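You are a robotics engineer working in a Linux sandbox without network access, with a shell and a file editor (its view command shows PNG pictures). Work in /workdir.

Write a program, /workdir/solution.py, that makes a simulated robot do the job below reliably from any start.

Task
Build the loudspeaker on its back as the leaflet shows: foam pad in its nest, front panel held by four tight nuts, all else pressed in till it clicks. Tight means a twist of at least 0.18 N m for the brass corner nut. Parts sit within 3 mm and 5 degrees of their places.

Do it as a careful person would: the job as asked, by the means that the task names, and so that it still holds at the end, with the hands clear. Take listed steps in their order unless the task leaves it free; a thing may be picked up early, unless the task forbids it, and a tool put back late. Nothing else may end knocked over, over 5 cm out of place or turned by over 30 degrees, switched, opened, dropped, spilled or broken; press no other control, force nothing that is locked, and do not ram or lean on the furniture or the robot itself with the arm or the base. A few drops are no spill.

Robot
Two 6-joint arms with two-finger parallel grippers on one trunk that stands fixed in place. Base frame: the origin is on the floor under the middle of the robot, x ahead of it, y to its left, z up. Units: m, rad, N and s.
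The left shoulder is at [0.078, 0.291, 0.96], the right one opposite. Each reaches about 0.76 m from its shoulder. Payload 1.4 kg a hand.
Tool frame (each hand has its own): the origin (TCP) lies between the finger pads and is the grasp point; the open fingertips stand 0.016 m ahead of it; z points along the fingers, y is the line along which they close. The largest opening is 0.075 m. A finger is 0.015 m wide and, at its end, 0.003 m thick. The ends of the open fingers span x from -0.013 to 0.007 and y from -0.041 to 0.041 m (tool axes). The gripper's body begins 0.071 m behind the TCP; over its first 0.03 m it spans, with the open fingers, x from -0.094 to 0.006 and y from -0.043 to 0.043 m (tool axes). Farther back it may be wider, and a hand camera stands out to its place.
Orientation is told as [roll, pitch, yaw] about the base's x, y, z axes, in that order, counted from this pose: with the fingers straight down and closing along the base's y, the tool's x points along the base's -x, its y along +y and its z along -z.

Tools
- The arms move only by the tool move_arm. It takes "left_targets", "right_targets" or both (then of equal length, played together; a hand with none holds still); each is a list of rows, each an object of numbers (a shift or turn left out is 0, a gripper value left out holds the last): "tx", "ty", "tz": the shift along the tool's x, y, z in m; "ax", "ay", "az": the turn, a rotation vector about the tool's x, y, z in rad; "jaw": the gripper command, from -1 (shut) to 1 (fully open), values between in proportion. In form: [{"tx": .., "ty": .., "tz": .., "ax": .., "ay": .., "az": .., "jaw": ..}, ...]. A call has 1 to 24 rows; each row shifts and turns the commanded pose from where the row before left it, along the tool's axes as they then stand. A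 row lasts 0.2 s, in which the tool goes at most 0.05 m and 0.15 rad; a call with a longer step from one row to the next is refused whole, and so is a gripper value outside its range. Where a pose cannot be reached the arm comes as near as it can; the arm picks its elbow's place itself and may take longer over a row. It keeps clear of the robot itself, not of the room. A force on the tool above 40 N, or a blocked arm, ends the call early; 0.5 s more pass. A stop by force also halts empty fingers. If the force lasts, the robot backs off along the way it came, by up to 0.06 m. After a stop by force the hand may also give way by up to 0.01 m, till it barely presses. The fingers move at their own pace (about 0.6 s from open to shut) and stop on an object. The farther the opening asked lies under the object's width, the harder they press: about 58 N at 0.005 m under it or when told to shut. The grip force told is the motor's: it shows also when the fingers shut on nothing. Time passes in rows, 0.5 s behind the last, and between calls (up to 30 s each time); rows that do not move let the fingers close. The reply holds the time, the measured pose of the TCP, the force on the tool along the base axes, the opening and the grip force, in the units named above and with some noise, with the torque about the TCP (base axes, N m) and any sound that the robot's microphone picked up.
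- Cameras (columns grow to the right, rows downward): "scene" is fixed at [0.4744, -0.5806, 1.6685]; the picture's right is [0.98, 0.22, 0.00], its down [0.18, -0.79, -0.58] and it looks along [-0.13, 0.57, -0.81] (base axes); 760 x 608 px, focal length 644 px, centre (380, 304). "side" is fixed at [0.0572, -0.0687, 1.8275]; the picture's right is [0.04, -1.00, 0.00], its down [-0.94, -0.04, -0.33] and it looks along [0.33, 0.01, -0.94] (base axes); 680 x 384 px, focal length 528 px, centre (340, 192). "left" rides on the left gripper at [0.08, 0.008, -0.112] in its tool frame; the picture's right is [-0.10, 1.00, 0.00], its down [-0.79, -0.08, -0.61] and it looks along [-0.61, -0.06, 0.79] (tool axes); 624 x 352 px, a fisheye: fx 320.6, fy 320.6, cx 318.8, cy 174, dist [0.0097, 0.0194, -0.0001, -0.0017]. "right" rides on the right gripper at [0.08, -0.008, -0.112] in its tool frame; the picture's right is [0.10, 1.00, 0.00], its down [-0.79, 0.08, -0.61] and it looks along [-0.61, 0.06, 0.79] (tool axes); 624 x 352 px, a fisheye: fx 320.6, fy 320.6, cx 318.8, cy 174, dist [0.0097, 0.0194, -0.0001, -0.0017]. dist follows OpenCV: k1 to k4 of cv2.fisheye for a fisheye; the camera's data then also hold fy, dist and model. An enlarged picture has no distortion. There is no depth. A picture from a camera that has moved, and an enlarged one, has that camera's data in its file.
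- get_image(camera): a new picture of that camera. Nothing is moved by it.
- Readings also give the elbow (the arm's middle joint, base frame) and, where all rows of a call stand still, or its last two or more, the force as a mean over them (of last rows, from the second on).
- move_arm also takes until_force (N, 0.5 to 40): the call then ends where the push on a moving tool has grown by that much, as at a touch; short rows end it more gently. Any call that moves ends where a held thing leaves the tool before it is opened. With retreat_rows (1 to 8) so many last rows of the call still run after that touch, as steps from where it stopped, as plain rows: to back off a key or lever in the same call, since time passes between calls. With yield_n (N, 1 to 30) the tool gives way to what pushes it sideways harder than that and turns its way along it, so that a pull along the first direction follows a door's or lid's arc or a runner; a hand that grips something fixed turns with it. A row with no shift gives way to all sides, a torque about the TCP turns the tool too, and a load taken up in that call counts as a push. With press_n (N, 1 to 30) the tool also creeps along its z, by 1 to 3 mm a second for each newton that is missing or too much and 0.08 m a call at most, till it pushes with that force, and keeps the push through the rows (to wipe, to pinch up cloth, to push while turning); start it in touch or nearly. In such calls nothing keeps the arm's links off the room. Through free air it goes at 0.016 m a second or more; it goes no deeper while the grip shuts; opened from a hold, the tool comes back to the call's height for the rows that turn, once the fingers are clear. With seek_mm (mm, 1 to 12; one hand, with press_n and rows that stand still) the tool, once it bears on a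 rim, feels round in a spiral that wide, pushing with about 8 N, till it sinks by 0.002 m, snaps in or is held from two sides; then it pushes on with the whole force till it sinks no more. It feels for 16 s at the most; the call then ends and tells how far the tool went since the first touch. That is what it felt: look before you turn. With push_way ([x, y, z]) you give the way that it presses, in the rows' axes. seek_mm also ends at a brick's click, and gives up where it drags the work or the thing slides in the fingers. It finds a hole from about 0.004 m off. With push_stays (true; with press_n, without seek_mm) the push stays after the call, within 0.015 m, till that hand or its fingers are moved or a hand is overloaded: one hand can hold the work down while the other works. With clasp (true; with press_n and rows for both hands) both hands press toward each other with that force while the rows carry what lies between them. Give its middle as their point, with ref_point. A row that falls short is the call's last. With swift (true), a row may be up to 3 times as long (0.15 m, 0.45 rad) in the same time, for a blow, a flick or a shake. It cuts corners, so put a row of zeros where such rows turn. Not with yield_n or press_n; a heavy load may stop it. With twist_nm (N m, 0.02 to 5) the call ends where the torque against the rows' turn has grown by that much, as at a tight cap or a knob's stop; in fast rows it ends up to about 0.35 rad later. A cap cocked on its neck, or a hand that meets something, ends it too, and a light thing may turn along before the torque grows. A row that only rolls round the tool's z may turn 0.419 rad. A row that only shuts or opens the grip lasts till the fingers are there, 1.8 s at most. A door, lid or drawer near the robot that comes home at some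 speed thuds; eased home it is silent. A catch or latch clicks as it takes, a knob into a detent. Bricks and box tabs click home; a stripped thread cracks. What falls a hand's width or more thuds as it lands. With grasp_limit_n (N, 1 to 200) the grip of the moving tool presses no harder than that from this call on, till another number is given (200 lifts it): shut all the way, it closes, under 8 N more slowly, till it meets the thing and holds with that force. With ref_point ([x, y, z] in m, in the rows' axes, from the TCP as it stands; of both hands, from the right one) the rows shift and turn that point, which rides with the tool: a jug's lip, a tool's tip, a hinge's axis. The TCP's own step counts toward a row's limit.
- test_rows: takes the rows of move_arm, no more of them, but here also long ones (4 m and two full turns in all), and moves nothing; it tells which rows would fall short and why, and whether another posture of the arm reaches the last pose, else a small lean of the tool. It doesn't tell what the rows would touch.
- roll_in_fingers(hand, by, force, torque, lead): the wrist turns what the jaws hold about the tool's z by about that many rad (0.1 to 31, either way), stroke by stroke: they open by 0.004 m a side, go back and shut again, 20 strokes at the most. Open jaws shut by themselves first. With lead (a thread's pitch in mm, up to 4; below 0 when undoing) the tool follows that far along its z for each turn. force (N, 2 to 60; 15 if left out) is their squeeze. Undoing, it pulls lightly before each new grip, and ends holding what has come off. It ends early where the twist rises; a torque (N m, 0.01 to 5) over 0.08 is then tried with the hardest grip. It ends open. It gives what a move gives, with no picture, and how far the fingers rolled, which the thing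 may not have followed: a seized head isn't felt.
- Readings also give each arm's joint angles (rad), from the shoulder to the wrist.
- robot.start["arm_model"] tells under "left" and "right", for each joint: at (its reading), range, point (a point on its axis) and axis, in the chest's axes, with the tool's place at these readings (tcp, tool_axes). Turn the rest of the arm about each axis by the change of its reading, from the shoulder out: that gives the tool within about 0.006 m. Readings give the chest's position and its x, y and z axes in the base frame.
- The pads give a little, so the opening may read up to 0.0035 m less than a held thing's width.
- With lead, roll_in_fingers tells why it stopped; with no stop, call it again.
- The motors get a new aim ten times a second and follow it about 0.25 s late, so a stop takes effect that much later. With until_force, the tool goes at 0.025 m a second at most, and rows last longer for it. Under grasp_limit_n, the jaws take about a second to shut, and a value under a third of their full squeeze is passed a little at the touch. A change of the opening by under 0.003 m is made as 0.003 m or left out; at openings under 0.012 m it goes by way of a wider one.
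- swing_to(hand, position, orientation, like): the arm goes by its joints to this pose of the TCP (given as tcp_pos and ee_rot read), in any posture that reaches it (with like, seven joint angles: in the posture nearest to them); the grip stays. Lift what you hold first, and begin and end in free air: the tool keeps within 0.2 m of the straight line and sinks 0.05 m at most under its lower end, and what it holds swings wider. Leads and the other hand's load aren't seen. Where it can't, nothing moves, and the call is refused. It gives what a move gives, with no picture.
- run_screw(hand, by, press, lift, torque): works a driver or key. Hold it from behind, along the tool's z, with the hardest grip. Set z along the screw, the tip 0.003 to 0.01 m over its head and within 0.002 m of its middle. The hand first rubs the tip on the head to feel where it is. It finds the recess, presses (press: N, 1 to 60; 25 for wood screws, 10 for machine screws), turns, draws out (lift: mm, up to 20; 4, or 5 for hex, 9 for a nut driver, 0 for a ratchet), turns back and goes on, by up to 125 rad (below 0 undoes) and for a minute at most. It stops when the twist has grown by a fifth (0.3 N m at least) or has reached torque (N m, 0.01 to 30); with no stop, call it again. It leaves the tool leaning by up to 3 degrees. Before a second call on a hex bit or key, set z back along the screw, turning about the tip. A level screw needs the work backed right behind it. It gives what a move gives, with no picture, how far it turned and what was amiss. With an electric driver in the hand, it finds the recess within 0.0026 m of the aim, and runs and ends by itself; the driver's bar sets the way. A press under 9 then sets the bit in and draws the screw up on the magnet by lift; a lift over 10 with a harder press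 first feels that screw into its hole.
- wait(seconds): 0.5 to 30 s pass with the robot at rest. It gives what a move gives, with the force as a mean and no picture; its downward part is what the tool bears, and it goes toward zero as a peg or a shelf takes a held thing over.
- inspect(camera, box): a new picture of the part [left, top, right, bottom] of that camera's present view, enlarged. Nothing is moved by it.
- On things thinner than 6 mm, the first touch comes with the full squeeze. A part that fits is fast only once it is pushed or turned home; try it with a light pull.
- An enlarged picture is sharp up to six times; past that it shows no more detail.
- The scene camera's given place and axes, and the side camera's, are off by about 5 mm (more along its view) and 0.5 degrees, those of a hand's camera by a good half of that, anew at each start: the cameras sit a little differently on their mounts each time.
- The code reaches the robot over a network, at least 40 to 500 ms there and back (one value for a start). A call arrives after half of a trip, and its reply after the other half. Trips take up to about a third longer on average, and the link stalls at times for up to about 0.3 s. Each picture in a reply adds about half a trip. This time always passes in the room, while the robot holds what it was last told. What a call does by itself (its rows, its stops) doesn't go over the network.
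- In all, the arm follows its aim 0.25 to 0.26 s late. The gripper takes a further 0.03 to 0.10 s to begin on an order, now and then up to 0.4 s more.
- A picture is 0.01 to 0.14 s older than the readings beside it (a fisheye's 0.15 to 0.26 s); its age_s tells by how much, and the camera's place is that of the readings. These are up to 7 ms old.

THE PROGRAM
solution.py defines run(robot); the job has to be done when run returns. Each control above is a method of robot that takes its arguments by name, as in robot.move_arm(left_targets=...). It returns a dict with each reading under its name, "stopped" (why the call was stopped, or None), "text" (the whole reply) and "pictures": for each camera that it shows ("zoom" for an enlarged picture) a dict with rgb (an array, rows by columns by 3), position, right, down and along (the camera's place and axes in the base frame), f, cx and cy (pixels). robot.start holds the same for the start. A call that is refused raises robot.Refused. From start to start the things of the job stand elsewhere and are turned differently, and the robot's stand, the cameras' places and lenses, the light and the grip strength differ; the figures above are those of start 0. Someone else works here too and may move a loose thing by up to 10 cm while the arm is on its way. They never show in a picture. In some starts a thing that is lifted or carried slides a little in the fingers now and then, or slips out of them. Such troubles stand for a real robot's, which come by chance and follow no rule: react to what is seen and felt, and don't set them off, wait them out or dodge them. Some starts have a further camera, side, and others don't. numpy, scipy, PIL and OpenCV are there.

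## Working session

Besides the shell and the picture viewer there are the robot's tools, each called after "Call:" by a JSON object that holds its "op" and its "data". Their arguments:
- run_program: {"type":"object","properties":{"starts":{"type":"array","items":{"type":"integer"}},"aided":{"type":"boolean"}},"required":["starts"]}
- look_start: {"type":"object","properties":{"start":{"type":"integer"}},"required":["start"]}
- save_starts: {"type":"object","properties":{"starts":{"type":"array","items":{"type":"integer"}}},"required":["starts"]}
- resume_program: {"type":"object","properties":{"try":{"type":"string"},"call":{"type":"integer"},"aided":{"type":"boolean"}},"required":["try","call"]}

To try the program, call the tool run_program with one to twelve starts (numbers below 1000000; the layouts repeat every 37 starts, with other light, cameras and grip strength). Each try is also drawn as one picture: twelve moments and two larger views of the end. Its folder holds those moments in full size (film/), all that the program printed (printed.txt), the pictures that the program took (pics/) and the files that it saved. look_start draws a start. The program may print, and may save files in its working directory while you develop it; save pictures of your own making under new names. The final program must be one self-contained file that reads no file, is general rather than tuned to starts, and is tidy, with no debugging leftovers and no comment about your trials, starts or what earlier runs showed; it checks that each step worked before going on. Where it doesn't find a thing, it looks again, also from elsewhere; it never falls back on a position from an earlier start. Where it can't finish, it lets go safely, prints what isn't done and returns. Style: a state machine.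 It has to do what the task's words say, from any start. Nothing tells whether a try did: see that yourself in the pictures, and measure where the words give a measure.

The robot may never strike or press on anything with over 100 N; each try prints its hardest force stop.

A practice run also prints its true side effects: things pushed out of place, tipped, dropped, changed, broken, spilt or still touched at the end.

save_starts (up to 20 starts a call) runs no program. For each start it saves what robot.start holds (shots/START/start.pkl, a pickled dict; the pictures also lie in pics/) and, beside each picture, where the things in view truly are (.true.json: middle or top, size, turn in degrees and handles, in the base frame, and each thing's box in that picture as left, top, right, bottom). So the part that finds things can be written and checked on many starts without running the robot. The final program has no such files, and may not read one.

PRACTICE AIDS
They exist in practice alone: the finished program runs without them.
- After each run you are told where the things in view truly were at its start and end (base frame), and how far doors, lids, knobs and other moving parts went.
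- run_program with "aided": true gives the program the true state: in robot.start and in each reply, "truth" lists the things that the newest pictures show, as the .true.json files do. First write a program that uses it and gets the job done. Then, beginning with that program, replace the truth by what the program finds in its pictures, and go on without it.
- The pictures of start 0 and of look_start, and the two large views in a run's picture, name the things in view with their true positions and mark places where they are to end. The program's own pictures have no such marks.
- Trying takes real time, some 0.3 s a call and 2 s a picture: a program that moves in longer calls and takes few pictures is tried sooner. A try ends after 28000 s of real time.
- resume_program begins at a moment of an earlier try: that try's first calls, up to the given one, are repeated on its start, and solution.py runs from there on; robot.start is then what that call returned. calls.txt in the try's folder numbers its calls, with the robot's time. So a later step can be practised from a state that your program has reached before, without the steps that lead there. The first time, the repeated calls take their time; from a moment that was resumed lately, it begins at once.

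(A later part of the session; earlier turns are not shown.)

```bash
cd /workdir; cat src/50_scene.py
```

```text
# ---------------------------------------------------------------- what stands where, and how to hold it

Grasps = namedtuple("Grasps", "G width cost")
Press = namedtuple("Press", "point opening ahead")
PAD_POINTS = [(-1, 6), (-1, 10), (2, 12), (-4, 12)]
PAD, FINGERTIP = np.array([0, 0, 10]) * MM, np.array([6.5, 0, 16]) * MM


def pinches(points, headings, leans, width, cost=0.0, lowest=-np.inf):
    """Tool poses that put a point of the pads on a point of the part; `lowest` bounds the fingertips from below."""
    rows = np.array([(*p, h, lean, *pad) for p in points for h in headings for lean in leans for pad in PAD_POINTS], float)
    R = leaning(*(rows[:, 3:5].T * DEG))
    p = rows[:, :3] - np.einsum("nij,nj->ni", R[..., [0, 2]], rows[:, 5:])
    keep = (p[:, 2:] + R[:, 2, [0, 2]] @ np.array([(-6.5, 6.5), (14, 16)])).min(1) >= lowest
    return Grasps(pose(R, p * MM)[keep], np.full(keep.sum(), width * MM), cost + 0.06 * (rows[keep, 6] - 6))


def joined(*grasps):
    return Grasps(*(np.concatenate(column) for column in zip(*grasps)))


class Kind:
    """A sort of part. Lengths go in as mm.

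    turns: it looks the same after 1/turns of a turn about its axis (0: after any turn)
    entry: how far above its seat it first meets it;  short: how far above its seat it is let go
    hover: from how much higher than its entry it is lined up
    lying: the tilt of its axis when it lies on its side, as it usually does
    tumbles: how else it may lie after a fall, as turns about its x and y;  righting: the grasps to set it upright then
    press: a point of its top, and with what opening and how far ahead of that point the fingertips press it home
    """

    def __init__(self, name, shape, turns, grasps=None, entry=0.0, short=0.0, lying=0.0, weight=0.0, grip=200.0,
                 clicks=True, press=None, hover=12, tumbles=(), righting=None):
        self.name, self.shape, self.turns, self.grasps = name, shape, turns, grasps
        self.entry, self.short, self.hover, self.lying = entry * MM, short * MM, hover * MM, lying * DEG
        self.weight, self.grip, self.clicks, self.soft = weight, grip, clicks, grip < 10
        self.tumbles, self.righting = [np.array([x, y, 0]) * DEG for x, y in tumbles], righting or grasps
        self.press = press and Press(*(np.array(value) * MM for value in press))
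        self.corners = shape.corners()
        self.middle = np.array([0, 0, self.corners[:, 2].max() / 2])
        self.axes = self.middle + 0.03 * np.array([Z, -Z] + [X, -X] * bool(turns))
        self.overturn = pose(turn(X * np.pi), 2 * self.middle)
        self.reach = np.linalg.norm(self.corners[:, :2], axis=1).max()
        self.size = np.linalg.norm(self.corners - self.middle, axis=1).max()
        self.zoom = "close" if self.size < 0.04 else "normal" if self.size < 0.1 else "wide"
        self.skin = np.vstack([self.corners] + [grid(*np.linspace(a[:2], b[:2], 9).T, a[2:])
                                                for solid, a, b, _ in shape.solids if solid == "box"])

    def spins(self):
        count = self.turns or 24
        return spin(np.arange(count) * 2 * np.pi / count)


def make_kinds():
    leans, any_lean, all_round = range(-35, 56, 5), range(-150, 151, 5), range(-180, 180, 5)

    def on_axis(heights, width, leans=leans, **options):
        return pinches([(0, 0, z) for z in heights], (0,), leans, width, **options)

    def by_ends(length):
        grasps = on_axis((0,), length, (-5, 0, 5), cost=3.0)
        return [grasps._replace(G=pose(turn(X * angle * DEG), Z * length / 2 * MM) @ grasps.G) for angle in (90, -90)]

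    web = np.degrees(np.arctan2(44, 73))
    panel = joined(
        pinches([(30, 0, 5)], (90, -90), leans, 46.5, lowest=-7),
        pinches([(-36, 56.5, 5), (-36, -56.5, 5)], (0, 180), leans, 27, 0.8, lowest=-7),
        pinches([(-94.5, 0, 5)], (90, -90), leans, 31, 3.0, lowest=-7),
        *(pinches([(13.6, 29.9 * j, 5)], (web * j + 90, web * j - 90), leans, 30, 0.4, lowest=-7) for j in (1, -1)))
    crossover = pinches([(0, 16, 21)], range(0, 360, 10), leans, 28, lowest=11)
    overturned = joined(pinches([(0, 16, 21)], range(0, 360, 90), range(-55, 76, 5), 28, lowest=11),
                        pinches([(0, 0, 2), (0, 16, 2)], (90, -90), all_round, 44, 1.0),
                        pinches([(0, 0, 2)], (0, 180), all_round, 70, 6.0))
    foam = pinches([(x, 0, 17) for x in (-12, 0, 12)], (0, 180), leans, 50, lowest=8)
    capacitor = joined(on_axis((10, 16, 21, 26), 16, any_lean), *by_ends(32))
    tube = joined(on_axis((10, 16), 24, any_lean), on_axis((34,), 30, any_lean), *by_ends(39))
    knob = on_axis((51, 54), 22, lowest=45.5)
    magnet = on_axis((5,), 51.4, range(110, 286, 5), cost=2.0)
    ring = pinches([(0, 46.5 * j, z) for j in (1, -1) for z in (6.5, 8)], (0,), leans, 9, lowest=2)
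    return {kind.name: kind for kind in (
        Kind("cabinet", cabinet_shape(), 1),
        Kind("crossover", crossover_shape(), 1, crossover, entry=6, weight=0.8, press=((0, 9, 28), 0, 0),
             tumbles=[(0, 108), (0, -108), (-101, 0), (147, 0), (180, 0)], righting=overturned),
        Kind("capacitor", capacitor_shape(), 0, capacitor, entry=6.3, lying=90, press=((0, 0, 32), 0, 0)),
        Kind("foam", foam_shape(), 2, foam, entry=7, grip=6, clicks=False),
        Kind("panel", panel_shape(), 1, panel, entry=STUD_TOP - RIM, weight=2.5, clicks=False, press=((25, 0, 9), 40, 0)),
        Kind("nut", nut_shape(), 0, on_axis((7, 9), 22.5, lowest=2), entry=STUD_TOP - FACE, short=6, weight=0.3, grip=30,
             clicks=False, hover=30, tumbles=[(0, 90)], righting=on_axis((5.5, 8), 22.5, any_lean)),
        Kind("tube", tube_shape(), 0, tube, entry=30, short=12, lying=84.3, grip=30, press=((0, 0, 39), 21.5, 0)),
        Kind("tweeter", tweeter_shape(), 0, on_axis((21, 23), 44), entry=15, weight=1.0,
             press=((0, 0, 25), 32, 0), tumbles=[(0, 66), (0, 85), (0, 155), (0, 180)], righting=on_axis((20,), 44, all_round)),
        Kind("woofer", woofer_shape(), 0, knob, entry=7.3, weight=4.5, press=((0, 0, 65), 0, 0), hover=46,
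             tumbles=[(0, 62)], righting=joined(knob, magnet)),
        Kind("ring", ring_shape(), 0, ring, entry=2, short=1, press=((0, 0, 9), 75, 21)))}


# The leaflet's steps in their order: a kind of part and its seat in the cabinet (mm).
LEAFLET = ([("crossover", (52, 0, FLOOR)), ("capacitor", (52, -19, 13.7)), ("foam", (-45, 0, FLOOR)), ("panel", (0, 0, RIM))]
           + [("nut", (*STUDS[i], FACE)) for i in (2, 0, 3, 1)] + [("tube", (37, y, 63)) for y in (-44, 44)]
           + [("tweeter", (70, 0, 78)), ("woofer", (-36, 0, 51.7)), ("ring", (-36, 0, 97.5))])


class Thing:
    """A part on the table. `seated`: it has gone into the cabinet; `up`: the evidence that its top end is truly its top."""

    def __init__(self, kind, T, seated=False):
        self.kind, self.T, self.seated, self.up = kind, T, seated, 0.0
        self.failures = self.misses = self.relays = 0

    @property
    def part(self):
        return self.kind.shape, self.T

    @property
    def middle(self):
        return moved(self.T, self.kind.middle)

    def update(self, T):
        """Takes a new pose; of those that look the same, the one nearest to the old."""
        if self.kind.name == "capacitor" and T[:3, 2] @ self.T[:3, 2] < 0:
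            T = T @ self.kind.overturn
        if self.kind.turns:
            self.T = max(T @ self.kind.spins(), key=lambda same: same[:3, 0] @ self.T[:3, 0])
        else:
            self.T = pose(swing(self.T[:3, 2], T[:3, 2]) @ self.T[:3, :3], T[:3, 3])

    def flip(self):
        self.T, self.up = self.T @ self.kind.overturn, -self.up


class Relief:
    """The heights of everything on the table, to tell how clear of it a hand is."""
    ORIGIN, SIZE, MARGINS, UNIT, THINNEST = np.array([0, -0.7]), (850, 1400), (0, 2, 4, 7, 12, 18), 1e-4, 0.01

    def __init__(self, board, parts):
        self.ground = np.full(self.SIZE, (board[2, 3] - BOARD_THICKNESS * MM) / self.UNIT, np.int16)
        self.stamp(self.ground, Shape().box((*BOARD_HALF, -10), (-BOARD_HALF[0], -BOARD_HALF[1], 0)), board)
        self.layers, self.leeway = [np.zeros(self.SIZE, np.int16)], 0.0
        for shape, T in parts:
            self.stamp(self.layers[0], shape, T)
        for inner, outer in zip(self.MARGINS, self.MARGINS[1:]):
            disc = cv2.getStructuringElement(cv2.MORPH_ELLIPSE, (2 * (outer - inner) + 1,) * 2)
            self.layers.append(cv2.dilate(self.layers[-1], disc))

    def cells(self, points):
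        return np.clip(((points[..., :2] - self.ORIGIN) / MM + 0.5).astype(int), 0, np.array(self.SIZE) - 1)

    def stamp(self, heights, shape, T):
        for corners, holes in shape.hulls():
            corners = moved(T, corners)
            middle = corners.mean(0)
            corners += (corners - middle) * [1, 1, 0] * max(self.THINNEST / np.ptp(corners[:, :2], axis=0).max() - 1, 0)
            cells = self.cells(corners)
            low, high = cells.min(0), cells.max(0) + 1
            mask = np.zeros(high - low, np.uint8)
            cv2.fillConvexPoly(mask, cv2.convexHull((cells - low)[:, ::-1].astype(np.int32)), 1)
            for x, y, r in holes if abs(T[2, 2]) > 0.99 else ():
                centre = self.cells(moved(T, [x, y, 0])) - low
                cv2.circle(mask, (int(centre[1]), int(centre[0])), int(r / MM), 0, -1)
            patch, top = heights[low[0]:high[0], low[1]:high[1]], corners[:, 2].max()
            if abs(T[2, 2]) < 0.998:
                faces, places = ConvexHull(corners).equations, (np.argwhere(mask) + low) * MM + self.ORIGIN
                faces = faces[faces[:, 2] > 0.6]
                top = (-(places @ faces[:, :2].T + faces[:, 3]) / faces[:, 2]).min(1, initial=top)
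            patch[mask > 0] = np.maximum(patch[mask > 0], top / self.UNIT)

    def height(self, points, layer=0):
        i, j = np.moveaxis(self.cells(np.asarray(points)), -1, 0)
        return np.maximum(self.ground[i, j], self.layers[layer][i, j]) * self.UNIT

    def clearance(self, poses, points):
        """For each pose: how far the points stay from the things, and how far above the table or board."""
        result = np.zeros((2, len(poses)))
        for first in range(0, len(poses), 200):
            some = poses[first:first + 200]
            world = points @ np.swapaxes(some[:, :3, :3], 1, 2) + some[:, None, :3, 3]
            index, z = self.cells(world) @ (self.SIZE[1], 1), world[..., 2]
            clear = np.max([np.minimum(z - layer.take(index) * self.UNIT, (margin + 0.5) * MM)
                            for margin, layer in zip(self.MARGINS, self.layers)], 0)
            result[:, first:first + 200] = clear.min(1), (z - self.ground.take(index) * self.UNIT).min(1)
        return result + self.leeway


class Scene:
    def __init__(self, kinds, board):
        self.kinds, self.board, self.board_shape = kinds, board, board_shape()
        self.cabinet = Thing(kinds["cabinet"], board, seated=True)
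        self.panel = Thing(kinds["panel"], board @ shift(np.array(PANEL_REST) * MM))
        self.things = [self.cabinet, self.panel]
        self.trunk, self.leaflet = (trunk_shape(), np.eye(4)), (leaflet_shape(), board)

    def loose(self, name):
        return [thing for thing in self.things if thing.kind.name == name and not thing.seated]

    def add(self, thing):
        if thing.kind is self.panel.kind:
            self.panel = thing
        self.things.append(thing)

    def in_wood(self, points, kind):
        """Whether a nut seen at these points would be a peg or a rail of the board, which look much like it."""
        height = Relief(self.board, [(self.board_shape, self.board)]).height(points, 1)
        return (height > np.maximum(points[..., 2] - 0.008, self.board[2, 3] + 0.005)) & (kind.name == "nut")

    def hemmed_in(self, thing):
        """Whether a part lies between the cabinet's first place and the robot."""
        x, y, _ = moved(inv(self.board), thing.middle)
        return x < -0.11 and abs(y) < 0.13 and not self.aboard(thing)

    def aboard(self, thing):
        """Whether a loose part lies in the cabinet or on it."""
        return not thing.seated and (np.abs(moved(inv(self.cabinet.T), thing.middle)[:2]) < (0.11, 0.07)).all()

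    def under(self, point, kind):
        """The place on the ground under a point."""
        return np.r_[point[:2], self.ground(point, kind)]

    @property
    def assembly(self):
        return [thing for thing in self.things if thing.seated]

    def move_assembly(self, T):
        """Sets the cabinet, with all that is in it, level on the board at about T."""
        move = shift(T[0, 3], T[1, 3], self.board[2, 3]) @ spin(yaw_of(T)) @ np.linalg.inv(self.cabinet.T)
        for thing in self.assembly:
            thing.T = move @ thing.T

    def parts(self, *without):
        return [thing.part for thing in self.things if thing not in without] + [(self.board_shape, self.board)]

    def relief(self, *without):
        return Relief(self.board, self.parts(*without) + [self.trunk, self.leaflet])

    def ground(self, points, kind=None):
        """The height of the surface that a part would rest on at each point; the woofer sinks into its hole."""
        surfaces = [(self.board, BOARD_HALF, 0)]
        if kind is self.panel.kind:
            surfaces += [(self.board, BOARD_HALF, PANEL_REST[2]), (self.cabinet.T, (110, 70), RIM)]
        elif kind is not self.cabinet.kind:
            surfaces += [(self.cabinet.T, (110, 70), FLOOR), (self.panel.T, (110, 70), FACE - RIM)]
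            surfaces += [(thing.T, (27, 40), 6) for thing in self.assembly if thing.kind.name == "crossover"]
        height = np.full(np.shape(points)[:-1], self.board[2, 3] - BOARD_THICKNESS * MM)
        for T, half, top in surfaces:
            over = (np.abs(moved(inv(T), points)[..., :2]) < np.array(half) * MM).all(-1)
            height = np.where(over, np.maximum(height, T[2, 3] + top * MM), height)
        if kind is self.kinds["woofer"] and self.panel.seated:
            seat = moved(self.cabinet.T, np.array(dict(LEAFLET)["woofer"]) * MM)
            height = np.where(np.linalg.norm((points - seat)[..., :2], axis=-1) < HOLES[0][2] * MM, seat[2], height)
        return height

    def dropped(self, kind, T, tilted=False):
        """The part lowered till it rests on the ground under its middle third or, if tilted, under any corner."""
        corners, middle = moved(T, kind.corners), moved(T, kind.middle)
        ground = self.ground(corners, kind) if tilted else self.ground(middle + (corners - middle) / 3, kind).max()
        return shift(0, 0, (ground - corners[:, 2]).max()) @ T
```

```bash
cd /workdir; cat src/65_bench.py
```

```text
# ---------------------------------------------------------------- getting about and looking

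PARKED = np.array([0.22, 0.52, 1.03])
# Where the left hand looks over the board from: mm from the board's middle, then heading, lean and bank in degrees.
OUTLOOKS = [(-60, 60, 200, -20, 5, 0), (0, 20, 150, 0, 25, 0), (-20, -40, 160, 10, 20, 10), (-130, 90, 140, 0, 10, 0),
            (10, 120, 150, -50, 30, 10), (-70, 170, 170, -60, 0, 0), (-70, 200, 160, -120, -12, 0),
            (-20, 270, 150, -75, 15, -15), (-110, 290, 190, 10, -10, 0), (-60, 400, 170, 20, -10, 0)]
SEARCH_ORDER = ("panel", "woofer", "ring", "foam", "crossover", "tweeter", "tube", "capacitor", "nut")
SEEN = 0.3


class Bench:
    """Both arms, and what they know of the table."""

    def __init__(self, robot):
        self.link, self.kinds = Link(robot), make_kinds()
        self.arms = [Arm(self.link, side) for side in ("left", "right")]
        self.fixed = {name: self.fixed_view(picture) for name, picture in robot.start["pictures"].items()
                      if name not in ("left", "right")}
        self.scene, self.reviewed, self.arm, self.goal, self.mirages = None, None, self.arms[0], np.eye(4), []

    def go(self, arm, T, opening=None):
        """Takes a hand, with what it holds, to a pose by a free way."""
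        self.arm, self.goal, goal = arm, T, arm.joints(T)
        if arm.calibration.rough_joints(T)[1] < 0:
            raise OutOfReach("a pose is out of the arm's reach")
        points = hand_points(max(arm.opening, opening or 0))
        if arm.held:
            points = np.vstack([points, moved(arm.H, arm.held.kind.skin)])
        up, across, down = route(arm, self.scene.relief(arm.held), goal, points) if self.scene else ([], [goal], [])
        if up:
            arm.follow(up, rest=0)
        if arm.adrift:
            arm.anchor()
        arm.follow(across, rest=0 if down else 2, opening=opening)
        if down:
            arm.follow(down)

    def park(self, *arms):
        for arm in arms:
            place = PARKED * [1, arm.sign, 1]
            T = pose(leaning(np.arctan2(*(place - arm.chain.base)[1::-1]), 15 * DEG), place)
            if np.abs(arm.joints(T) - arm.q).max() > 0.15:
                self.go(arm, T)

    def travel(self, arm, T, opening=None):
        self.park(*(other for other in self.arms if other is not arm))
        self.go(arm, T, opening)

    def fixed_view(self, picture):
        view = View(picture)
        view.cover([hull for arm in self.arms for hull in arm.hulls()] + [hull for hull, _ in trunk_shape().hulls()])
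        return view

    def find_board(self):
        """Finds the board with the fixed cameras or, failing that, with those of the hands."""
        self.scene = None
        self.park(*self.arms)
        views = [self.fixed_view(self.link("get_image", camera=name)["pictures"][name]) for name in self.fixed]
        score, board = find_board(views + list(self.fixed.values()), self.kinds, 0.007)
        for arm in self.arms:
            if score < 0.6:
                self.travel(arm, pose(leaning(-0.3 * arm.sign, 0), (0.38, 0.1 * arm.sign, 1.04)))
                score, board = max((score, board), find_board([arm.look("wide")], self.kinds, 0.05), key=lambda x: x[0])
        if score < 0.4:
            raise Trouble("the work board is not to be seen")
        self.scene, self.reviewed = Scene(self.kinds, board), board

    def outlooks(self, arm):
        """Takes a hand over its half of the board, and yields a picture from each place."""
        relief = self.scene.relief()
        changes = grid((0, -30, 30, -60, 60), (0, 10, -10, 20), (0, 30))
        for x, y, z, heading, lean, bank in OUTLOOKS:
            places = (np.array([x, y * arm.sign, z]) + changes * [1, 0, 1]) * MM
            poses = self.scene.board @ pose(leaning(heading * arm.sign * DEG, (lean + changes[:, 1]) * DEG,
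                                                    bank * arm.sign * DEG), places)
            cost = awkwardness(arm, relief, poses, MAX_OPENING, 0.02) + np.abs(changes) @ (0.03, 0.1, 0.03)
            if np.isfinite(cost.min()):
                try:
                    self.travel(arm, poses[cost.argmin()], MAX_OPENING)
                except OutOfReach:
                    arm.barred.append(self.goal)
                else:
                    yield arm.look("wide")

    def calibrate(self):
        """Learns where each hand truly is by the board and the cabinet, and returns the pictures taken for it."""
        views, landmarks = [], self.scene.parts()
        for arm in self.arms:
            arm.calibration, arm.grip_frame, arm.finger_doubt = Calibration(arm.chain), np.eye(4), 6.0
            taken = [(view, arm.learn_from(view, landmarks)) for view in self.outlooks(arm)]
            if sum(good for _, good in taken) < 4:
                raise Trouble(f"the {arm.side} camera does not make out the cabinet")
            arm.find_fingers([view for view, _ in taken[:5]])
            views += [view for view, _ in taken]
        return views

    def find_trunk(self, views):
        """Finds the robot's own shelf in the views; the shoulders tell its place only within a centimetre."""
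        T = shift(np.mean([arm.calibration.base_shift for arm in self.arms], 0))
        twists = spreads(np.diag([0.007, 0.003, 0.001]), [0.006 * Z])
        found = fit(views, [(trunk_shape(), T)], T[:3, 3], twists, self.scene.parts())
        self.scene.trunk = trunk_shape(), found.move @ T if found.score > SEEN else T

    def tiles(self):
        """Enlarged pictures of the table from those fixed cameras that show the cabinet."""
        self.park(*self.arms)
        views, board = [], self.scene.board
        for name, whole in self.fixed.items():
            tiles = []
            for y in (-0.28, 0, 0.28):
                pixels = whole.project(moved(board, [0, y, 0]) + 0.21 * around(16))
                box = np.clip([pixels.min(0), pixels.max(0)], 0, whole.free.shape[::-1]).round().astype(int)
                if np.diff(box, axis=0).min() > 40:
                    tiles.append(self.fixed_view(self.link("inspect", camera=name, box=box.ravel().tolist())["pictures"]["zoom"]))
            found = fit(tiles, self.scene.parts(), board[:3, 3], spreads(np.eye(3) * 0.01, np.eye(3) * 0.01))
            for tile in tiles if found.score > 0.5 else ():
                tile.T, tile.blurred = inv(found.move) @ tile.T, {}
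                views.append(tile)
        return views

    def views_round(self, point):
        """Pictures of the surroundings of a point from above, one from each side."""
        views = []
        for side in (Y, -Y):
            with suppress(NoWay):
                arm, T = viewpoint(self.scene, self.arms, point, 2.0, unit(Z + 0.4 * side))
                self.travel(arm, T, MAX_OPENING)
                views.append(arm.look("wide", at=point))
        return views

    def has_gone(self, thing, views):
        """Whether the views show the place of a part without the part."""
        others = self.scene.parts(thing)
        chosen = best_views(views, self.scene.under(thing.middle, thing.kind), others, 3)
        return bool(chosen) and refine(chosen, thing.kind, thing.T, others, 0.002).score < 0.4

    def take_stock(self, views, wanted):
        """Looks for those of the wanted parts that the scene lacks, or that have gone from their places."""
        scene = self.scene
        gone = [thing for thing in scene.things if not thing.seated and self.has_gone(thing, views)]
        scene.things = [thing for thing in scene.things if thing not in gone]
        for name in SEARCH_ORDER:
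            kind, missing = self.kinds[name], wanted.count(name) - len(scene.loose(name))
            if missing > 0:
                found = [sighting for sighting in search(views, scene, kind, missing, scene.things) if not any(
                    other is kind and np.linalg.norm(moved(sighting.T, kind.middle) - place) < 0.01
                    for other, place in self.mirages)]
                known = [thing for thing in gone if thing.kind is kind]
                for T, _ in distinct(kind, found + [Sighting(thing.T, 0.4) for thing in known])[:missing]:
                    scene.add(next((thing for thing in known if thing.T is T), Thing(kind, T)))

    def face(self, thing, facing=None):
        """Brings a camera close to a part, and returns that arm."""
        arm, T = viewpoint(self.scene, self.arms, thing.middle, np.clip(thing.kind.size / 0.045, 1, 1.5), facing)
        self.travel(arm, T, MAX_OPENING)
        return arm

    def examine(self, thing, facing=None):
        """Finds the pose of a loose part from close by; tells whether the part is there."""
        scene, kind = self.scene, thing.kind
        try:
            view, others = self.face(thing, facing).look(kind.zoom, at=thing.middle), scene.parts(thing)
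        except NoWay:
            return False
        found = refine([view], kind, thing.T, others, 0.003)
        if found.score < 0.6 or thing is not scene.panel:
            spot = scene.under(thing.middle, kind)
            heights = scene.relief(thing).height(spot + grid(*[np.linspace(-1, 1, 9) * (kind.size + 0.004)] * 2))
            hows = ["level"] if np.abs(heights - spot[2]).max() < 0.002 else ["level", "tilted"]
            anew, tumbled = (locate([view], scene, kind, spot, others, some) for some in (hows, ["tumbled"]))
            anew = tumbled if tumbled.score > anew.score + (0.12 if kind.turns else 0.03) else anew
            found = anew if anew.score > max(found.score - 0.03, SEEN) else found
        elsewhere = np.linalg.norm(moved(found.T, kind.middle) - thing.middle) > 0.012
        return (found.score > 0.4 or not elsewhere) and self.note(thing, found, view)

    def note(self, thing, found, view):
        """Takes over a sighting of a part, if it is credible."""
        kind, others, blue = thing.kind, self.scene.parts(thing), thing.kind.name == "capacitor"
        if (found.score <= SEEN or self.scene.in_wood(moved(found.T, kind.middle), kind)
                or blue and not shows_blue(view, kind, found.T, others)):
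            return False
        thing.update(found.T)
        if blue:
            thing.up += silver_end(view, thing, others)
        return True

    def sight_resting(self, arm, thing, lift=0.0005, tilt=0.008, perhaps=None):
        """Corrects the pose of a part from where the hand is, also trying another pose; tells whether the part is there."""
        view, guesses = arm.look(thing.kind.zoom, at=thing.middle), [thing] + [Thing(thing.kind, perhaps)] * (perhaps is not None)
        found = [track(view, guess, self.scene.parts(thing), guess.middle, np.diag([0.001, 0.001, lift]),
                       np.diag([tilt, tilt, min(0.0012 / thing.kind.reach, 0.05)])) for guess in guesses]
        return self.note(thing, max(found, key=lambda sighting: sighting.score), view)

    def sight_in_depth(self, thing, seat):
        """Finds a part near its seat in the cabinet from two sides, which tells its height and tilt too."""
        scene, views = self.scene, []
        for side in (Y, -Y):
            view = self.face(thing, unit(Z + 0.6 * side)).look("normal", at=thing.middle)
            view.T, view.blurred = inv(self.sight_cabinet(self.arm, thing.middle, view)) @ view.T, {}
            views.append(view)
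        for view in views:
            view.T = scene.cabinet.T @ view.T
        guesses = [scene.cabinet.T @ seat @ pose(turn(Y * tilt), Z * abs(tilt) * thing.kind.reach) for tilt in (0, 0.1, -0.1)]
        guesses.append(scene.dropped(thing.kind, thing.T))
        found = [refine(views, thing.kind, T, scene.parts(thing), 0.003, 0.002, 0.04) for T in guesses]
        return self.note(thing, max(found, key=lambda sighting: sighting.score), views[0])

    def sight_held(self, arm):
        """Corrects the pose of the part in the fingers, where it may have slid."""
        thing, T = arm.held, arm.T
        thing.T = T @ arm.H
        if thing.kind.soft:
            return
        shifts = np.array([0.0003 * unit(np.cross(Z, T[:3, 1])), 0.0005 * T[:3, 1], 0.001 * Z])
        view, pad, found = arm.look(thing.kind.zoom, at=thing.middle), moved(T, PAD), None
        for angle in np.array([0, 10, -10, 22, -22, 35, -35]) * DEG:
            guess = Thing(thing.kind, pose(turn(T[:3, 1] * angle), pad) @ shift(-pad) @ thing.T)
            other = track(view, guess, self.scene.parts(thing), T[:3, 3], shifts, (T[:3, :3] * [0.01, 0.03, 0.01]).T)
            if found is None or other.score > max(found.score + 0.12, 0.55):
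                found = other
            if found.score > 0.6 or not found.score:
                break
        if found.score > 0.2:
            thing.update(found.T)
            arm.H = inv(T) @ thing.T

    def sight_stud(self, arm, seat):
        """The seat of a nut, moved to where its stud stands in the panel's wider hole."""
        view = arm.look("normal", at=moved(self.scene.cabinet.T, seat[:3, 3]))
        T = self.sight_cabinet(arm, moved(self.scene.cabinet.T, seat[:3, 3]), view)
        found = fit([view], [(stud_shape(), T @ seat)], moved(T, seat[:3, 3]), spreads(np.eye(3)[:2] * 0.0007), [arm.held.part])
        return inv(T) @ found.move @ T @ seat if found.score > 0.35 else seat

    def sight_landing(self, arm, place):
        """How far from a place in the cabinet the held part has come down, and whether it was made out.

        One picture tells the height roughly and, if the part has come down at the place's height, the rest exactly.
        """
        thing, point = arm.held, moved(self.scene.cabinet.T, place)
        thing.T, view = arm.T @ arm.H, arm.look("normal", at=point)
        point, sight = moved(self.sight_cabinet(arm, point, view, 0.002), place), thing.middle - view.eye
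        height = thing.T[2, 3] - point[2]
        T = shift(-sight * height * sight[2] / (sight[2] ** 2 + (2 * thing.kind.size) ** 2)) @ thing.T
        found = refine([view], thing.kind, T, self.scene.parts(thing), 0.001, 1e-5, 0.02)
        return np.r_[((found.T if found.score > 0.2 else T)[:3, 3] - point)[:2], height], found.score > 0.25

    def review_cabinet(self):
        """Looks at the cabinet from an easy posture if it seems to have moved, for a stretched arm misjudges its place."""
        if np.linalg.norm((self.scene.cabinet.T - self.reviewed)[:3, 3]) > 0.006:
            point = moved(self.scene.cabinet.T, np.array([-60, 0, RIM]) * MM)
            arm, T = viewpoint(self.scene, self.arms, point, 1.5)
            self.travel(arm, T, MAX_OPENING)
            self.reviewed = self.sight_cabinet(arm, point, arm.look("wide", at=point), 0.025)

    def sight_cabinet(self, arm, point, view=None, spread=0.01):
        """Finds the cabinet anew round a point of it, and returns its pose as this arm sees it."""
        scene, view = self.scene, view or arm.look("wide" if arm.held is self.scene.panel else "normal", at=point)
        parts, others = [thing.part for thing in scene.assembly], scene.parts(*scene.assembly)
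        found = fit([view], parts, point, spreads(np.diag([0.002, 0.002, 0.001]), np.diag([0.004, 0.004, 0.01])), others)
        if found.score < 0.55:
            twists = spreads(np.diag([spread, spread, 0.002]), np.diag([0.005, 0.005, 5 * spread]))
            wider = fit_hard([view], parts, point, twists, others, 0.55, round(spread / MM))
            found = wider if wider.score > found.score + 0.05 else found
        if found.score < 0.35:
            self.reviewed = np.eye(4)
            raise Trouble("the cabinet is not where it was")
        T = found.move @ scene.cabinet.T
        scene.move_assembly(T)
        return T
```

```bash
cd /workdir; cat src/40_arm.py
```

```text
# ---------------------------------------------------------------- one arm

JOINTS = [0, 1, 3, 4, 5, 6]
SQUARE = np.array([0, 0, np.pi / 2, 0, np.pi / 2, 0])
STIFFNESS = np.array([80.0, 80, 80, 10, 10, 10])
LINK_MASS = np.array([1.3, 0.9, 0.45, 0.4, 0.7])
MAX_OPENING = 0.075
# Calibration: joint zeros, sag, backlash, shift and tilt of the base, shift and tilt of the hand.
CAL_SPREAD = np.r_[[.02, .02, .02, .04, .05, .06], [1e-6, 1e-3, 3e-3, 6e-3, 8e-3, 1e-6], [1e-6] * 3, .012, 1e-6, 1e-6,
                   [7e-4] * 6, [.012] * 3, [.015] * 2, [.004] * 3, [.004] * 2]
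CAL_USUAL = np.r_[[0] * 6, [0, 1e-3, 2e-3, 5e-3, 5e-3, 0], [0] * 3, .008, 0, 0,
                  [-2.2e-3, -1.3e-3, -2e-4, -4e-4, -1.5e-3, -1.2e-3], [0] * 10]


class Chain:
    """The kinematics of an arm as its readings tell them."""

    def __init__(self, start, side):
        model = start["arm_model"][side]
        chest = np.array(start["chest position"])
        self.range = np.array(model["range"])[JOINTS]
        self.zero = np.array(model["at"])[JOINTS]
        self.points = np.array(model["point"])[JOINTS] + chest
        self.axes = unit(np.array(model["axis"])[JOINTS])
        u, _, vt = np.linalg.svd(np.array(model["tool_axes"]).T)
        self.tool = pose(u @ vt, np.array(model["tcp"]) + chest)
        self.tool, self.points, self.axes = self.links(SQUARE)
        self.zero = SQUARE
        self.sense = np.sign((self.axes * [Z, Y, Y, Y, Z, X]).sum(1))
        self.base, self.shoulder, elbow, pitch = self.points[:4]
        wrist = np.r_[self.points[4, :2], self.points[5, 2]]
        self.wrist_in_tool = moved(inv(self.tool), wrist)
        self.lengths = [np.linalg.norm(d) for d in (elbow - self.shoulder, pitch - elbow, wrist - pitch)]
        self.crook = np.arctan2(*(pitch - elbow)[[0, 2]])

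    def links(self, q):
        """The tool's pose, and a point on each joint's axis with that axis."""
        R, p, points, axes = np.eye(3), np.zeros(3), np.empty((6, 3)), np.empty((6, 3))
        for i in range(6):
            points[i], axes[i] = R @ self.points[i] + p, R @ self.axes[i]
            R = R @ turn(self.axes[i] * (q[i] - self.zero[i]))
            p = points[i] - R @ self.points[i]
        return pose(R, p) @ self.tool, points, axes

    def jacobian(self, q):
        T, points, axes = self.links(q)
        return T, np.vstack([np.cross(axes, T[:3, 3] - points).T, axes.T])

    def solve(self, T):
        """Joint angles for many poses at once, and how far they stay inside the arm's limits (rad)."""
        upper, fore, neck = self.lengths
        w = T[..., :3, :3] @ self.wrist_in_tool + T[..., :3, 3] - self.base
        a1 = np.arctan2(w[..., 1], w[..., 0])
        M = turn(np.multiply.outer(-a1, Z)) @ T[..., :3, :3] @ self.tool[:3, :3].T
        pitch = np.arctan2(-M[..., 2, 0], M[..., 0, 0])
        r = np.hypot(w[..., 0], w[..., 1]) - (self.shoulder - self.base)[0] - neck * np.cos(pitch)
        h = w[..., 2] - (self.shoulder - self.base)[2] + neck * np.sin(pitch)
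        c = (r * r + h * h - upper ** 2 - fore ** 2) / (2 * upper * fore)
        bend = np.arccos(np.clip(c, -1, 1))
        a2 = np.arctan2(r, h) - np.arctan2(fore * np.sin(bend), upper + fore * np.cos(bend))
        a3 = bend - self.crook
        q = SQUARE + self.sense * np.stack([a1, a2, a3, wrap(pitch - a2 - a3), np.arcsin(np.clip(M[..., 1, 0], -1, 1)),
                                            np.arctan2(-M[..., 1, 2], M[..., 1, 1])], -1)
        room = np.minimum(q - self.range[:, 0], self.range[:, 1] - q)
        room[..., 2] = np.minimum(room[..., 2], (bend - 0.3) / 4 - np.maximum(c - 1, 0))
        room[..., 4] -= 0.25
        return q, room.min(-1)

    def exact(self, T):
        q = self.solve(T)[0]
        C, J = self.jacobian(q)
        return q + np.linalg.solve(J.T @ J + 1e-6 * np.eye(6), J.T @ gap(C, T))

    def weight(self, q, load):
        """The torque that the arm's own weight and a load (N) put on each joint."""
        T, p, axes = self.links(q)
        middles = np.array([(p[1] + p[2]) / 2, (p[2] + p[3]) / 2, p[4], p[5], moved(T, [-0.044, 0, -0.09]), T[:3, 3]])
        weights = np.r_[9.81 * LINK_MASS, load]
        levers = np.array([weights[max(i - 1, 0):] @ (middles[max(i - 1, 0):] - p[i]) for i in range(6)])
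        return levers[:, 0] * axes[:, 1] - levers[:, 1] * axes[:, 0]


class Calibration:
    """Where the hand truly is at given joint readings, learnt from what its camera sees."""

    def __init__(self, chain):
        self.chain, self.values, self.seen = chain, CAL_USUAL.copy(), []
        self.cov, self.load = np.diag(CAL_SPREAD ** 2), 0.0

    def terms(self, q, slack):
        torque = self.chain.weight(q, self.load)
        return np.hstack([np.eye(6), np.diag(torque), np.diag(np.tanh(torque / 0.03)), np.diag(slack)])

    @property
    def base_shift(self):
        return self.values[24:27]

    def ends(self):
        v = self.values
        R = turn(np.r_[v[27:29], 0])
        base = pose(R, self.base_shift + self.chain.shoulder - R @ self.chain.shoulder)
        return base, pose(turn(np.r_[v[32:34], 0]), v[29:32])

    def true(self, q, slack):
        base, hand = self.ends()
        return base @ self.chain.links(q + self.terms(q, slack) @ self.values[:24])[0] @ hand

    def rough_joints(self, T):
        """Joint readings for many true poses, sag and backlash left out, with the room to the limits."""
        base, hand = self.ends()
        q, room = self.chain.solve(inv(base) @ T @ inv(hand))
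        q = q - self.values[:6]
        return q, np.minimum(room, np.minimum(q - self.chain.range[:, 0], self.chain.range[:, 1] - q).min(-1))

    def joints(self, T, slack):
        base, hand = self.ends()
        true = q = self.chain.exact(inv(base) @ T @ inv(hand))
        for _ in range(2):
            q = true - self.terms(q, slack) @ self.values[:24]
        return q

    def slopes(self, q, slack):
        T, J = self.chain.jacobian(q + self.values[:6])
        lever = T[:3, 3] - self.chain.shoulder
        return np.c_[J @ self.terms(q, slack), np.eye(6)[:, :3], np.r_[np.cross(X, lever), X], np.r_[np.cross(Y, lever), Y],
                     np.r_[T[:3, :3], np.zeros((3, 3))], np.r_[np.zeros((3, 2)), T[:3, :2]]]

    def doubt(self, q, slack):
        """Covariance of the hand's true pose."""
        A = self.slopes(q, slack)
        return A @ self.cov @ A.T + np.diag([5e-4] * 3 + [2e-3] * 3) ** 2

    def learn(self, q, slack, T, cov):
        self.seen.append((q, slack, T, np.linalg.inv(cov + np.diag([3e-4] * 3 + [1.2e-3] * 3) ** 2)))
        for rounds in range(4):
            H = np.diag(CAL_SPREAD ** -2.0)
            g = H @ (CAL_USUAL - self.values)
            for q, slack, T, W in self.seen:
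                A, e = self.slopes(q, slack), gap(self.true(q, slack), T)
                W = W / (1 + (e @ W @ e / 25 if rounds else 0))
                H, g = H + A.T @ W @ A, g + A.T @ W @ e
            self.cov = np.linalg.inv(H)
            self.values = self.values + self.cov @ g


class Link:
    """Calls the robot's controls and listens: a part snaps as it latches, and pops as it comes out again."""

    def __init__(self, robot):
        self.robot, self.start, self.latched, self.arms = robot, robot.start, False, []

    def __call__(self, control, **arguments):
        try:
            reply = getattr(self.robot, control)(**arguments)
        except self.robot.Refused as refusal:
            raise Stopped(str(refusal)) from None
        for sound in re.findall("snap|click|pop", " ".join(re.findall("^heard.*", reply["text"], re.MULTILINE))):
            self.latched = sound != "pop"
        return reply


# A moving joint trails its command by its sag plus or minus its play (rad); both are learnt on the way.
USUAL_SAG = np.array([0, -3.5, -3, 0, 0, 0]) * 1e-3
USUAL_PLAY = np.array([7.5, 25, 14, 16, 12.5, 13]) * 1e-3
WRIST_LAG, BREAKAWAY = np.array([0, 0, 0, 0.45, 0.45, 0.45]), 0.04
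LIFT, FINE_JOINTS = 1, [1, 3, 4, 5]
STILL = np.zeros(6)
ZOOMS = {"wide": 210, "normal": 160, "close": 100}


def jaw(opening):
    return float(np.clip(2 * opening / MAX_OPENING - 1, -1, 1))


class Arm:
    """Moves one arm by its joints, allowing for their friction, and takes pictures with its camera."""

    def __init__(self, link, side):
        self.link, self.side, self.sign = link, side, 1 if side == "left" else -1
        link.arms.append(self)
        self.chain = Chain(link.start, side)
        self.calibration = Calibration(self.chain)
        self.q = None
        self.read(link.start)
        self.aim, self.way, self.adrift = self.q.copy(), STILL, True
        self.sag, self.play_width = USUAL_SAG.copy(), USUAL_PLAY.copy()
        picture = link.start["pictures"][side]
        self.camera = inv(self.reading) @ View(picture).T
        self.lens = picture["f"], picture["cx"], picture["cy"], np.array(picture["rgb"].shape[1::-1])
        self.grip_frame, self.finger_doubt, self.barred = np.eye(4), 6.0, []
        self.held, self.H = None, None

    def read(self, reply):
        side = self.side
        self.reading = pose(Rotation.from_euler("xyz", reply[f"{side}_ee_rot"]).as_matrix() @ FINGERS_DOWN,
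                            reply[f"{side}_tcp_pos"])
        before, self.q = self.q, self.chain.exact(self.reading)
        if before is not None:
            pulled = self.aim - self.q - self.lead(STILL)
            self.way = np.where((np.abs(self.q - before) > 0.002) | (np.abs(pulled) > 0.7 * self.play_width),
                                np.sign(pulled), self.way)
        self.force, self.torque = np.array(reply[f"{side}_force"]), np.array(reply[f"{side}_ft_torque"])
        self.opening = reply[f"{side}_gripper_width"]

    @property
    def T(self):
        """Where the hand truly is."""
        return self.calibration.true(self.q, self.way) @ self.grip_frame

    @property
    def eye(self):
        """The camera's place in the hand's axes."""
        return (inv(self.grip_frame) @ self.camera)[:3, 3]

    def hulls(self):
        """Boxes round the arm's links."""
        joints = np.vstack([self.chain.links(self.q)[1][1:], moved(self.T, [self.eye, -0.04 * (X + Z)])])
        cube = 0.05 * grid((-1, 1), (-1, 1), (-1, 1))
        return [np.vstack([a + cube, b + cube]) for a, b in zip(joints, joints[1:])]

    def joints(self, T, way=STILL):
        return self.calibration.joints(T @ inv(self.grip_frame), way)

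    def rates(self, point):
        """How a point of the hand (tool axes) shifts and turns with each joint."""
        T, J = self.chain.jacobian(self.q)
        return np.vstack([J[:3] + np.cross(J[3:].T, T[:3, :3] @ point).T, J[3:]])

    def bearing(self, force, point=np.zeros(3)):
        """How far the commands must lead the joints for the hand to push with this force at this point."""
        return self.rates(point)[:3].T @ force / STIFFNESS

    def lead(self, way):
        return self.sag + way * self.play_width + self.bearing(self.calibration.load * Z)

    def rows(self, aims, pace):
        """Rows for move_arm along straight lines in joint space, each with the aim that it ends at."""
        rows = []
        for last, aim in zip([self.aim] + aims, aims):
            count, size = 1, np.inf
            while size > pace:
                path = np.linspace(last, aim, count + 1)
                poses = np.array([self.chain.links(q)[0] for q in path])
                steps = inv(poses[:-1]) @ poses[1:]
                shifts, turns = steps[:, :3, 3], rotvec(steps[:, :3, :3])
                size = max(np.linalg.norm(shifts, axis=1).max() / 0.048, np.linalg.norm(turns, axis=1).max() / 0.145,
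                           np.abs(aim - last).max() / count / 0.17)
                count = max(count + 1, int(count * size / pace))
            rows += [(q, dict(zip(("tx", "ty", "tz", "ax", "ay", "az"), values)))
                     for q, values in zip(path[1:], np.c_[shifts, turns].tolist())]
        return rows

    def send(self, rows, **options):
        """Plays the rows. A stop sets the commands of both arms back to where they are; a pose out of reach does not."""
        for first in range(0, len(rows), 24):
            batch = rows[first:first + 24]
            reply = self.link("move_arm", **{f"{self.side}_targets": [row for _, row in batch]}, **options)
            self.aim = batch[-1][0]
            self.read(reply)
            if "leant on" in reply["text"]:
                self.barred.append(self.T)
            if reply["stopped"]:
                for arm in self.link.arms:
                    arm.read(reply)
                    arm.aim, arm.adrift = arm.q + arm.lead(STILL), True
                raise Stopped(reply["stopped"])
            if "out of reach" in reply["text"]:
                self.aim, self.adrift = self.q + self.lead(STILL), True
                self.anchor()
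                raise OutOfReach("a pose is out of the arm's reach")

    def play(self, aims, rest=0, pace=1.0, opening=None, **options):
        """Commands the joints through the aims, then rests; the fingers set out for the opening at once."""
        rows = self.rows(list(aims) + [aims[-1]] * rest, pace)
        if opening is not None:
            rows[0][1]["jaw"] = jaw(opening)
        self.send(rows, **options)

    def anchor(self):
        """Sets the command anew after a stop, in free air."""
        self.aim = np.clip(self.aim, *(self.chain.range + (0.02, -0.02)).T)
        T = self.chain.links(self.aim)[0]
        angles = Rotation.from_matrix(T[:3, :3] @ FINGERS_DOWN).as_euler("xyz")
        self.read(self.link("swing_to", hand=self.side, position=T[:3, 3].tolist(), orientation=angles.tolist(),
                            like=np.insert(self.aim, 2, 0).tolist()))
        self.adrift = False

    def follow(self, path, rest=2, pace=1.0, free=True, **options):
        """Takes the joints along a path, each command leading its joint by what friction holds back."""
        aims, way, run = [], STILL, STILL
        for last, q in zip([self.q] + list(path), path):
            step = q - last
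            now = np.where(np.abs(step) > 0.0008, np.sign(step), way)
            run, way = np.abs(step) + run * (now == way), now
            if not aims:
                aims.append(last + self.lead(0.8 * way))
            aims.append(q + self.lead(way))
        self.play(aims, rest, pace, **options)
        if free and rest >= 2 and not self.adrift:
            miss = np.where(run > 0.012, np.clip(path[-1] - self.q, -0.015, 0.015), 0)
            self.sag = self.sag + 0.25 * miss + 0.05 * (USUAL_SAG - self.sag)
            self.play_width = np.clip(self.play_width + 0.12 * way * miss, 0.5 * USUAL_PLAY, 2 * USUAL_PLAY)
            if np.abs(self.sag - USUAL_SAG).max() > 0.015:
                self.sag, self.adrift = USUAL_SAG.copy(), True

    def arrive(self, T):
        """Takes the hand slowly down to T, and makes sure that nothing has held it up."""
        self.glide(T, pace=0.3)
        miss = gap(self.T, T)
        if np.linalg.norm(miss[:3]) > 0.009 or np.linalg.norm(miss[3:]) > 0.07:
            raise OutOfReach("something is in the hand's way")

    def glide(self, T, **options):
        """Takes the hand to T on a straight line."""
        far = gap(self.T, T)
        count = int(max(np.linalg.norm(far[:3]) / 0.016, np.linalg.norm(far[3:]) / 0.08)) + 1
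        way = np.sign(self.joints(T) - self.q)
        self.follow([self.joints(P, way) for P in blend(self.T, T, np.arange(1, count + 1) / count)], **options)

    def sweep(self, poses, push=0.0):
        """Aims that take the hand briskly through the poses, pushing down with so many newtons."""
        path = np.array([self.joints(T) for T in poses])
        speeds = np.gradient(path, axis=0)
        ways = np.tanh(speeds / np.abs(speeds).max() / 0.015)
        speeds[[0, -1]] *= [[0.5], [0]]
        return [q + self.lead(way) + WRIST_LAG * speed + self.bearing(-Z * push) for q, way, speed in zip(path, ways, speeds)]

    def lifted(self, q, height):
        """The joints with the hand higher: straight up as far as the arm reaches, then by the shoulder alone."""
        T, heights = self.chain.links(q)[0], np.linspace(height, 0, 9)
        straight = heights[np.argmax(np.r_[self.chain.solve(shift(np.outer(heights[:-1], Z)) @ T)[1] > 0.02, True])]
        q = self.chain.exact(shift(0, 0, straight) @ T) if straight else q.copy()
        q[LIFT] += (height - straight) / self.chain.jacobian(q)[1][2, LIFT]
        return q

    def rise(self, height):
        self.follow([self.lifted(self.q, height * part) for part in (0.25, 0.5, 0.75, 1)], pace=0.5)
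        if self.adrift:
            self.anchor()

    def fine_step(self, point, move, angle):
        """The turns of the shoulder's lift and the wrist that shift a point of the hand and turn it about the upright."""
        rates, step = self.rates(point), np.zeros(6)
        if angle is None:
            step[FINE_JOINTS[:3]] = np.linalg.solve(rates[:3, FINE_JOINTS[:3]], move)
        else:
            step[FINE_JOINTS] = np.linalg.solve(rates[[0, 1, 2, 5]][:, FINE_JOINTS], np.r_[move, angle])
        return step, np.abs(step) * (np.linalg.norm(rates[:3], axis=0) + 0.1 * np.abs(rates[5]))

    def trim(self, point, goal, within, R=None, above=(0, 0), tries=6):
        """Brings a point of the hand (tool axes) to the goal and, if R is given, the hand to that heading.

        The point may stay within the heights `above` the goal, on the arc along which the shoulder will lower it.
        """
        extra, last = STILL, STILL
        for _ in range(tries):
            angle = None if R is None else rotvec(R @ self.T[:3, :3].T)[2]
            step, effect = self.fine_step(point, goal - moved(self.T, point), angle)
            rate = self.rates(point)[2, LIFT]
            height = -step[LIFT] * rate
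            level = above[0] - 2 * within < height < above[1] + 2 * within
            step[LIFT], effect[LIFT] = 0 if level else (np.mean(above) - height) / rate, 0 if level else np.inf
            if np.linalg.norm(effect) < within:
                return
            step *= effect > 0.5 * within
            extra = np.where(step * last > 0, extra + 0.7 * step, 0)
            aim = self.q + step + extra + self.lead(np.sign(step))
            self.play([(aim + self.q + self.lead(np.sign(step) * 0.5)) / 2, aim], rest=2)
            last = step

    def touch_down(self, q, point):
        """Lifts the hand, and lowers it till it bears lightly on what a point of it meets at about the joint angles q.

        The wrist takes a run-up, always from the same side, so that it stops at the same distance from its command.
        """
        lift, wrist = np.eye(6)[LIFT], np.eye(6)[3] + np.eye(6)[4]
        down = lift / abs(self.rates(point)[2, LIFT])
        high, ready = q - 0.011 * down + self.lead(-lift), q + self.lead(lift + wrist)
        firm = ready + lift * (q + BREAKAWAY - ready)
        self.play([high] * 2 + [high - wrist * (0.025 + self.play_width)] * 2 + [high] + [high + wrist * self.play_width] * 3
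                  + [ready - 0.008 * down, ready, firm], rest=2)

    def lower(self, point, depth):
        """Lowers the hand by the shoulder alone, which leaves the wrist at rest."""
        step = np.zeros(6)
        step[LIFT] = -depth / self.rates(point)[2, LIFT]
        self.follow([self.q + step], pace=0.1, free=False)

    def rub(self, point, move, angle, force, drag):
        """Slides a point of the hand sideways against a drag (N), while it bears down with a light force."""
        step = self.fine_step(point, move, angle)[0]
        step[LIFT] = 0
        way = np.sign(step)
        way[LIFT] = -np.sign(self.rates(point)[2, LIFT])
        base, pull = self.q + self.lead(way) + self.bearing(-Z * force, point), self.bearing(drag * unit(move), point)
        self.play([base + pull / 2 - 0.3 * np.sign(step) * self.play_width, base + pull + step / 2, base + pull + step], rest=1)

    def haul(self, T, way, force):
        """Moves toward T against a friction of about this force along `way`; returns a better guess of that friction."""
        aim = self.joints(T) + self.bearing(force * way)
        self.play([aim + self.lead(np.sign(aim - self.q))], rest=1, pace=0.2)
        give = way @ self.rates(np.zeros(3))[:3] @ self.bearing(way)
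        return np.clip(force + 0.7 * (T - self.T)[:3, 3] @ way / give, 0, 18)

    def push(self, point, force):
        """Pushes straight down at a point of the hand."""
        ahead = self.bearing(-Z * force, point)
        aim = self.q + ahead + self.lead(np.sign(ahead) * (np.abs(ahead) > 0.004))
        self.play([(self.aim + aim) / 2, aim], rest=1)

    def relax(self):
        self.play([self.q + self.lead(STILL)], rest=1, pace=0.3)

    def set_opening(self, opening, **options):
        self.play([self.aim], opening=opening, **options)

    def look(self, zoom="normal", at=None):
        """A picture from the hand's camera, centred on a point if one is given."""
        f, cx, cy, size = self.lens
        hand, middle = self.calibration.true(self.q, self.way), np.array([cx, cy])
        if at is not None:
            c = moved(inv(hand @ self.camera), at)
            middle = middle + f * unit(c[:2]) * np.arctan2(np.linalg.norm(c[:2]), c[2])
        half = np.array([ZOOMS[zoom], 60])
        middle = np.clip(middle, half, size - half)
        box = np.r_[middle - half, middle + half].round().astype(int).tolist()
        view = View(self.link("inspect", camera=self.side, box=box)["pictures"]["zoom"])
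        view.in_hand = inv(self.reading) @ view.T
        view.T = hand @ view.in_hand
        view.cover([moved(self.T, hull) for hull in hand_hulls(self.opening, self.finger_doubt)])
        return view

    def learn_from(self, view, landmarks):
        """Corrects the calibration, and the view's pose, by things whose places are known."""
        hand = self.calibration.true(self.q, self.way)
        twists = np.linalg.cholesky(self.calibration.doubt(self.q, self.way))
        found = fit_hard([view], landmarks, hand[:3, 3], twists)
        view.blurred.clear()
        if found.score < 0.6 or found.count < 50:
            return False
        self.calibration.learn(self.q, self.way, inv(found.move) @ hand, np.linalg.inv(found.information + np.eye(6)))
        view.T = inv(found.move) @ view.T
        return True

    def find_fingers(self, views):
        """Learns where the fingers are from views that show them open."""
        views = [copy(view) for view in views]
        for view in views:
            view.T, view.free, view.blurred = view.in_hand, np.ones_like(view.free), {}
        found = fit_hard(views, [(finger_shape(), np.eye(4))], np.zeros(3), spreads(np.eye(3) * 0.004, np.eye(3) * 0.003))
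        if found.score > 0.5:
            self.grip_frame, self.finger_doubt = found.move, 1.5
        return found.score > 0.5
```

```bash
cd /workdir; grep -n "left the tool" runs/058_start196/calls.txt | cut -c1-300; head -c 600 runs/058_start196/calls.txt; echo; awk 'NR>=180 && NR<=240' runs/058_start196/calls.txt | cut -c1-160
```

```text
1 0.8 s swing_to
2 4.3 s move_arm
3 5.1 s swing_to
4 8.2 s move_arm
5 8.2 s get_image
6 8.5 s get_image
7 16.0 s move_arm
8 16.1 s inspect
9 18.3 s move_arm
10 18.4 s inspect
11 20.4 s move_arm
12 20.5 s inspect
13 22.9 s move_arm
14 23.0 s inspect
15 25.8 s move_arm
16 25.9 s inspect
17 28.0 s move_arm
18 28.1 s inspect
19 31.1 s move_arm
20 31.2 s inspect
21 35.9 s move_arm
22 36.0 s inspect
23 38.0 s move_arm
24 38.2 s inspect
25 41.0 s move_arm
26 45.9 s move_arm
27 46.0 s inspect
28 48.0 s move_arm
29 48.1 s inspect
30 49.9 s move_arm
31 51.6 s move_arm
32 53.6 s move_arm
33 53.7 s inspec
180 321.4 s inspect
181 321.6 s inspect
182 321.8 s inspect
183 327.5 s move_arm
184 329.5 s move_arm
185 329.6 s inspect
186 331.8 s move_arm
187 331.9 s inspect
188 334.3 s move_arm
189 339.5 s move_arm
190 341.5 s move_arm
191 341.6 s inspect
192 343.6 s move_arm
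193 348.4 s move_arm
194 350.4 s move_arm
195 350.5 s inspect
196 353.9 s move_arm
197 354.0 s inspect
198 354.2 s inspect
199 354.4 s inspect
200 354.9 s inspect
201 355.0 s inspect
202 355.2 s inspect
203 361.9 s move_arm
204 362.0 s inspect
205 364.0 s move_arm
206 364.1 s inspect
207 366.0 s move_arm
208 366.1 s inspect
209 368.5 s move_arm
210 368.6 s inspect
211 371.3 s move_arm
212 371.5 s inspect
213 373.6 s move_arm
214 373.7 s inspect
215 376.6 s move_arm
216 376.8 s inspect
217 381.3 s move_arm
218 381.4 s inspect
219 383.3 s move_arm
220 383.4 s inspect
221 386.2 s move_arm
222 387.0 s swing_to
223 391.9 s move_arm
224 392.0 s inspect
225 393.9 s move_arm
226 394.1 s inspect
227 396.2 s move_arm
228 396.3 s inspect
229 399.0 s move_arm
230 399.1 s inspect
231 401.3 s move_arm
232 401.4 s inspect
233 404.3 s move_arm
234 404.5 s inspect
235 407.4 s move_arm
236 407.6 s inspect
237 411.3 s move_arm
238 411.4 s inspect
239 413.3 s move_arm
240 413.5 s inspect
```

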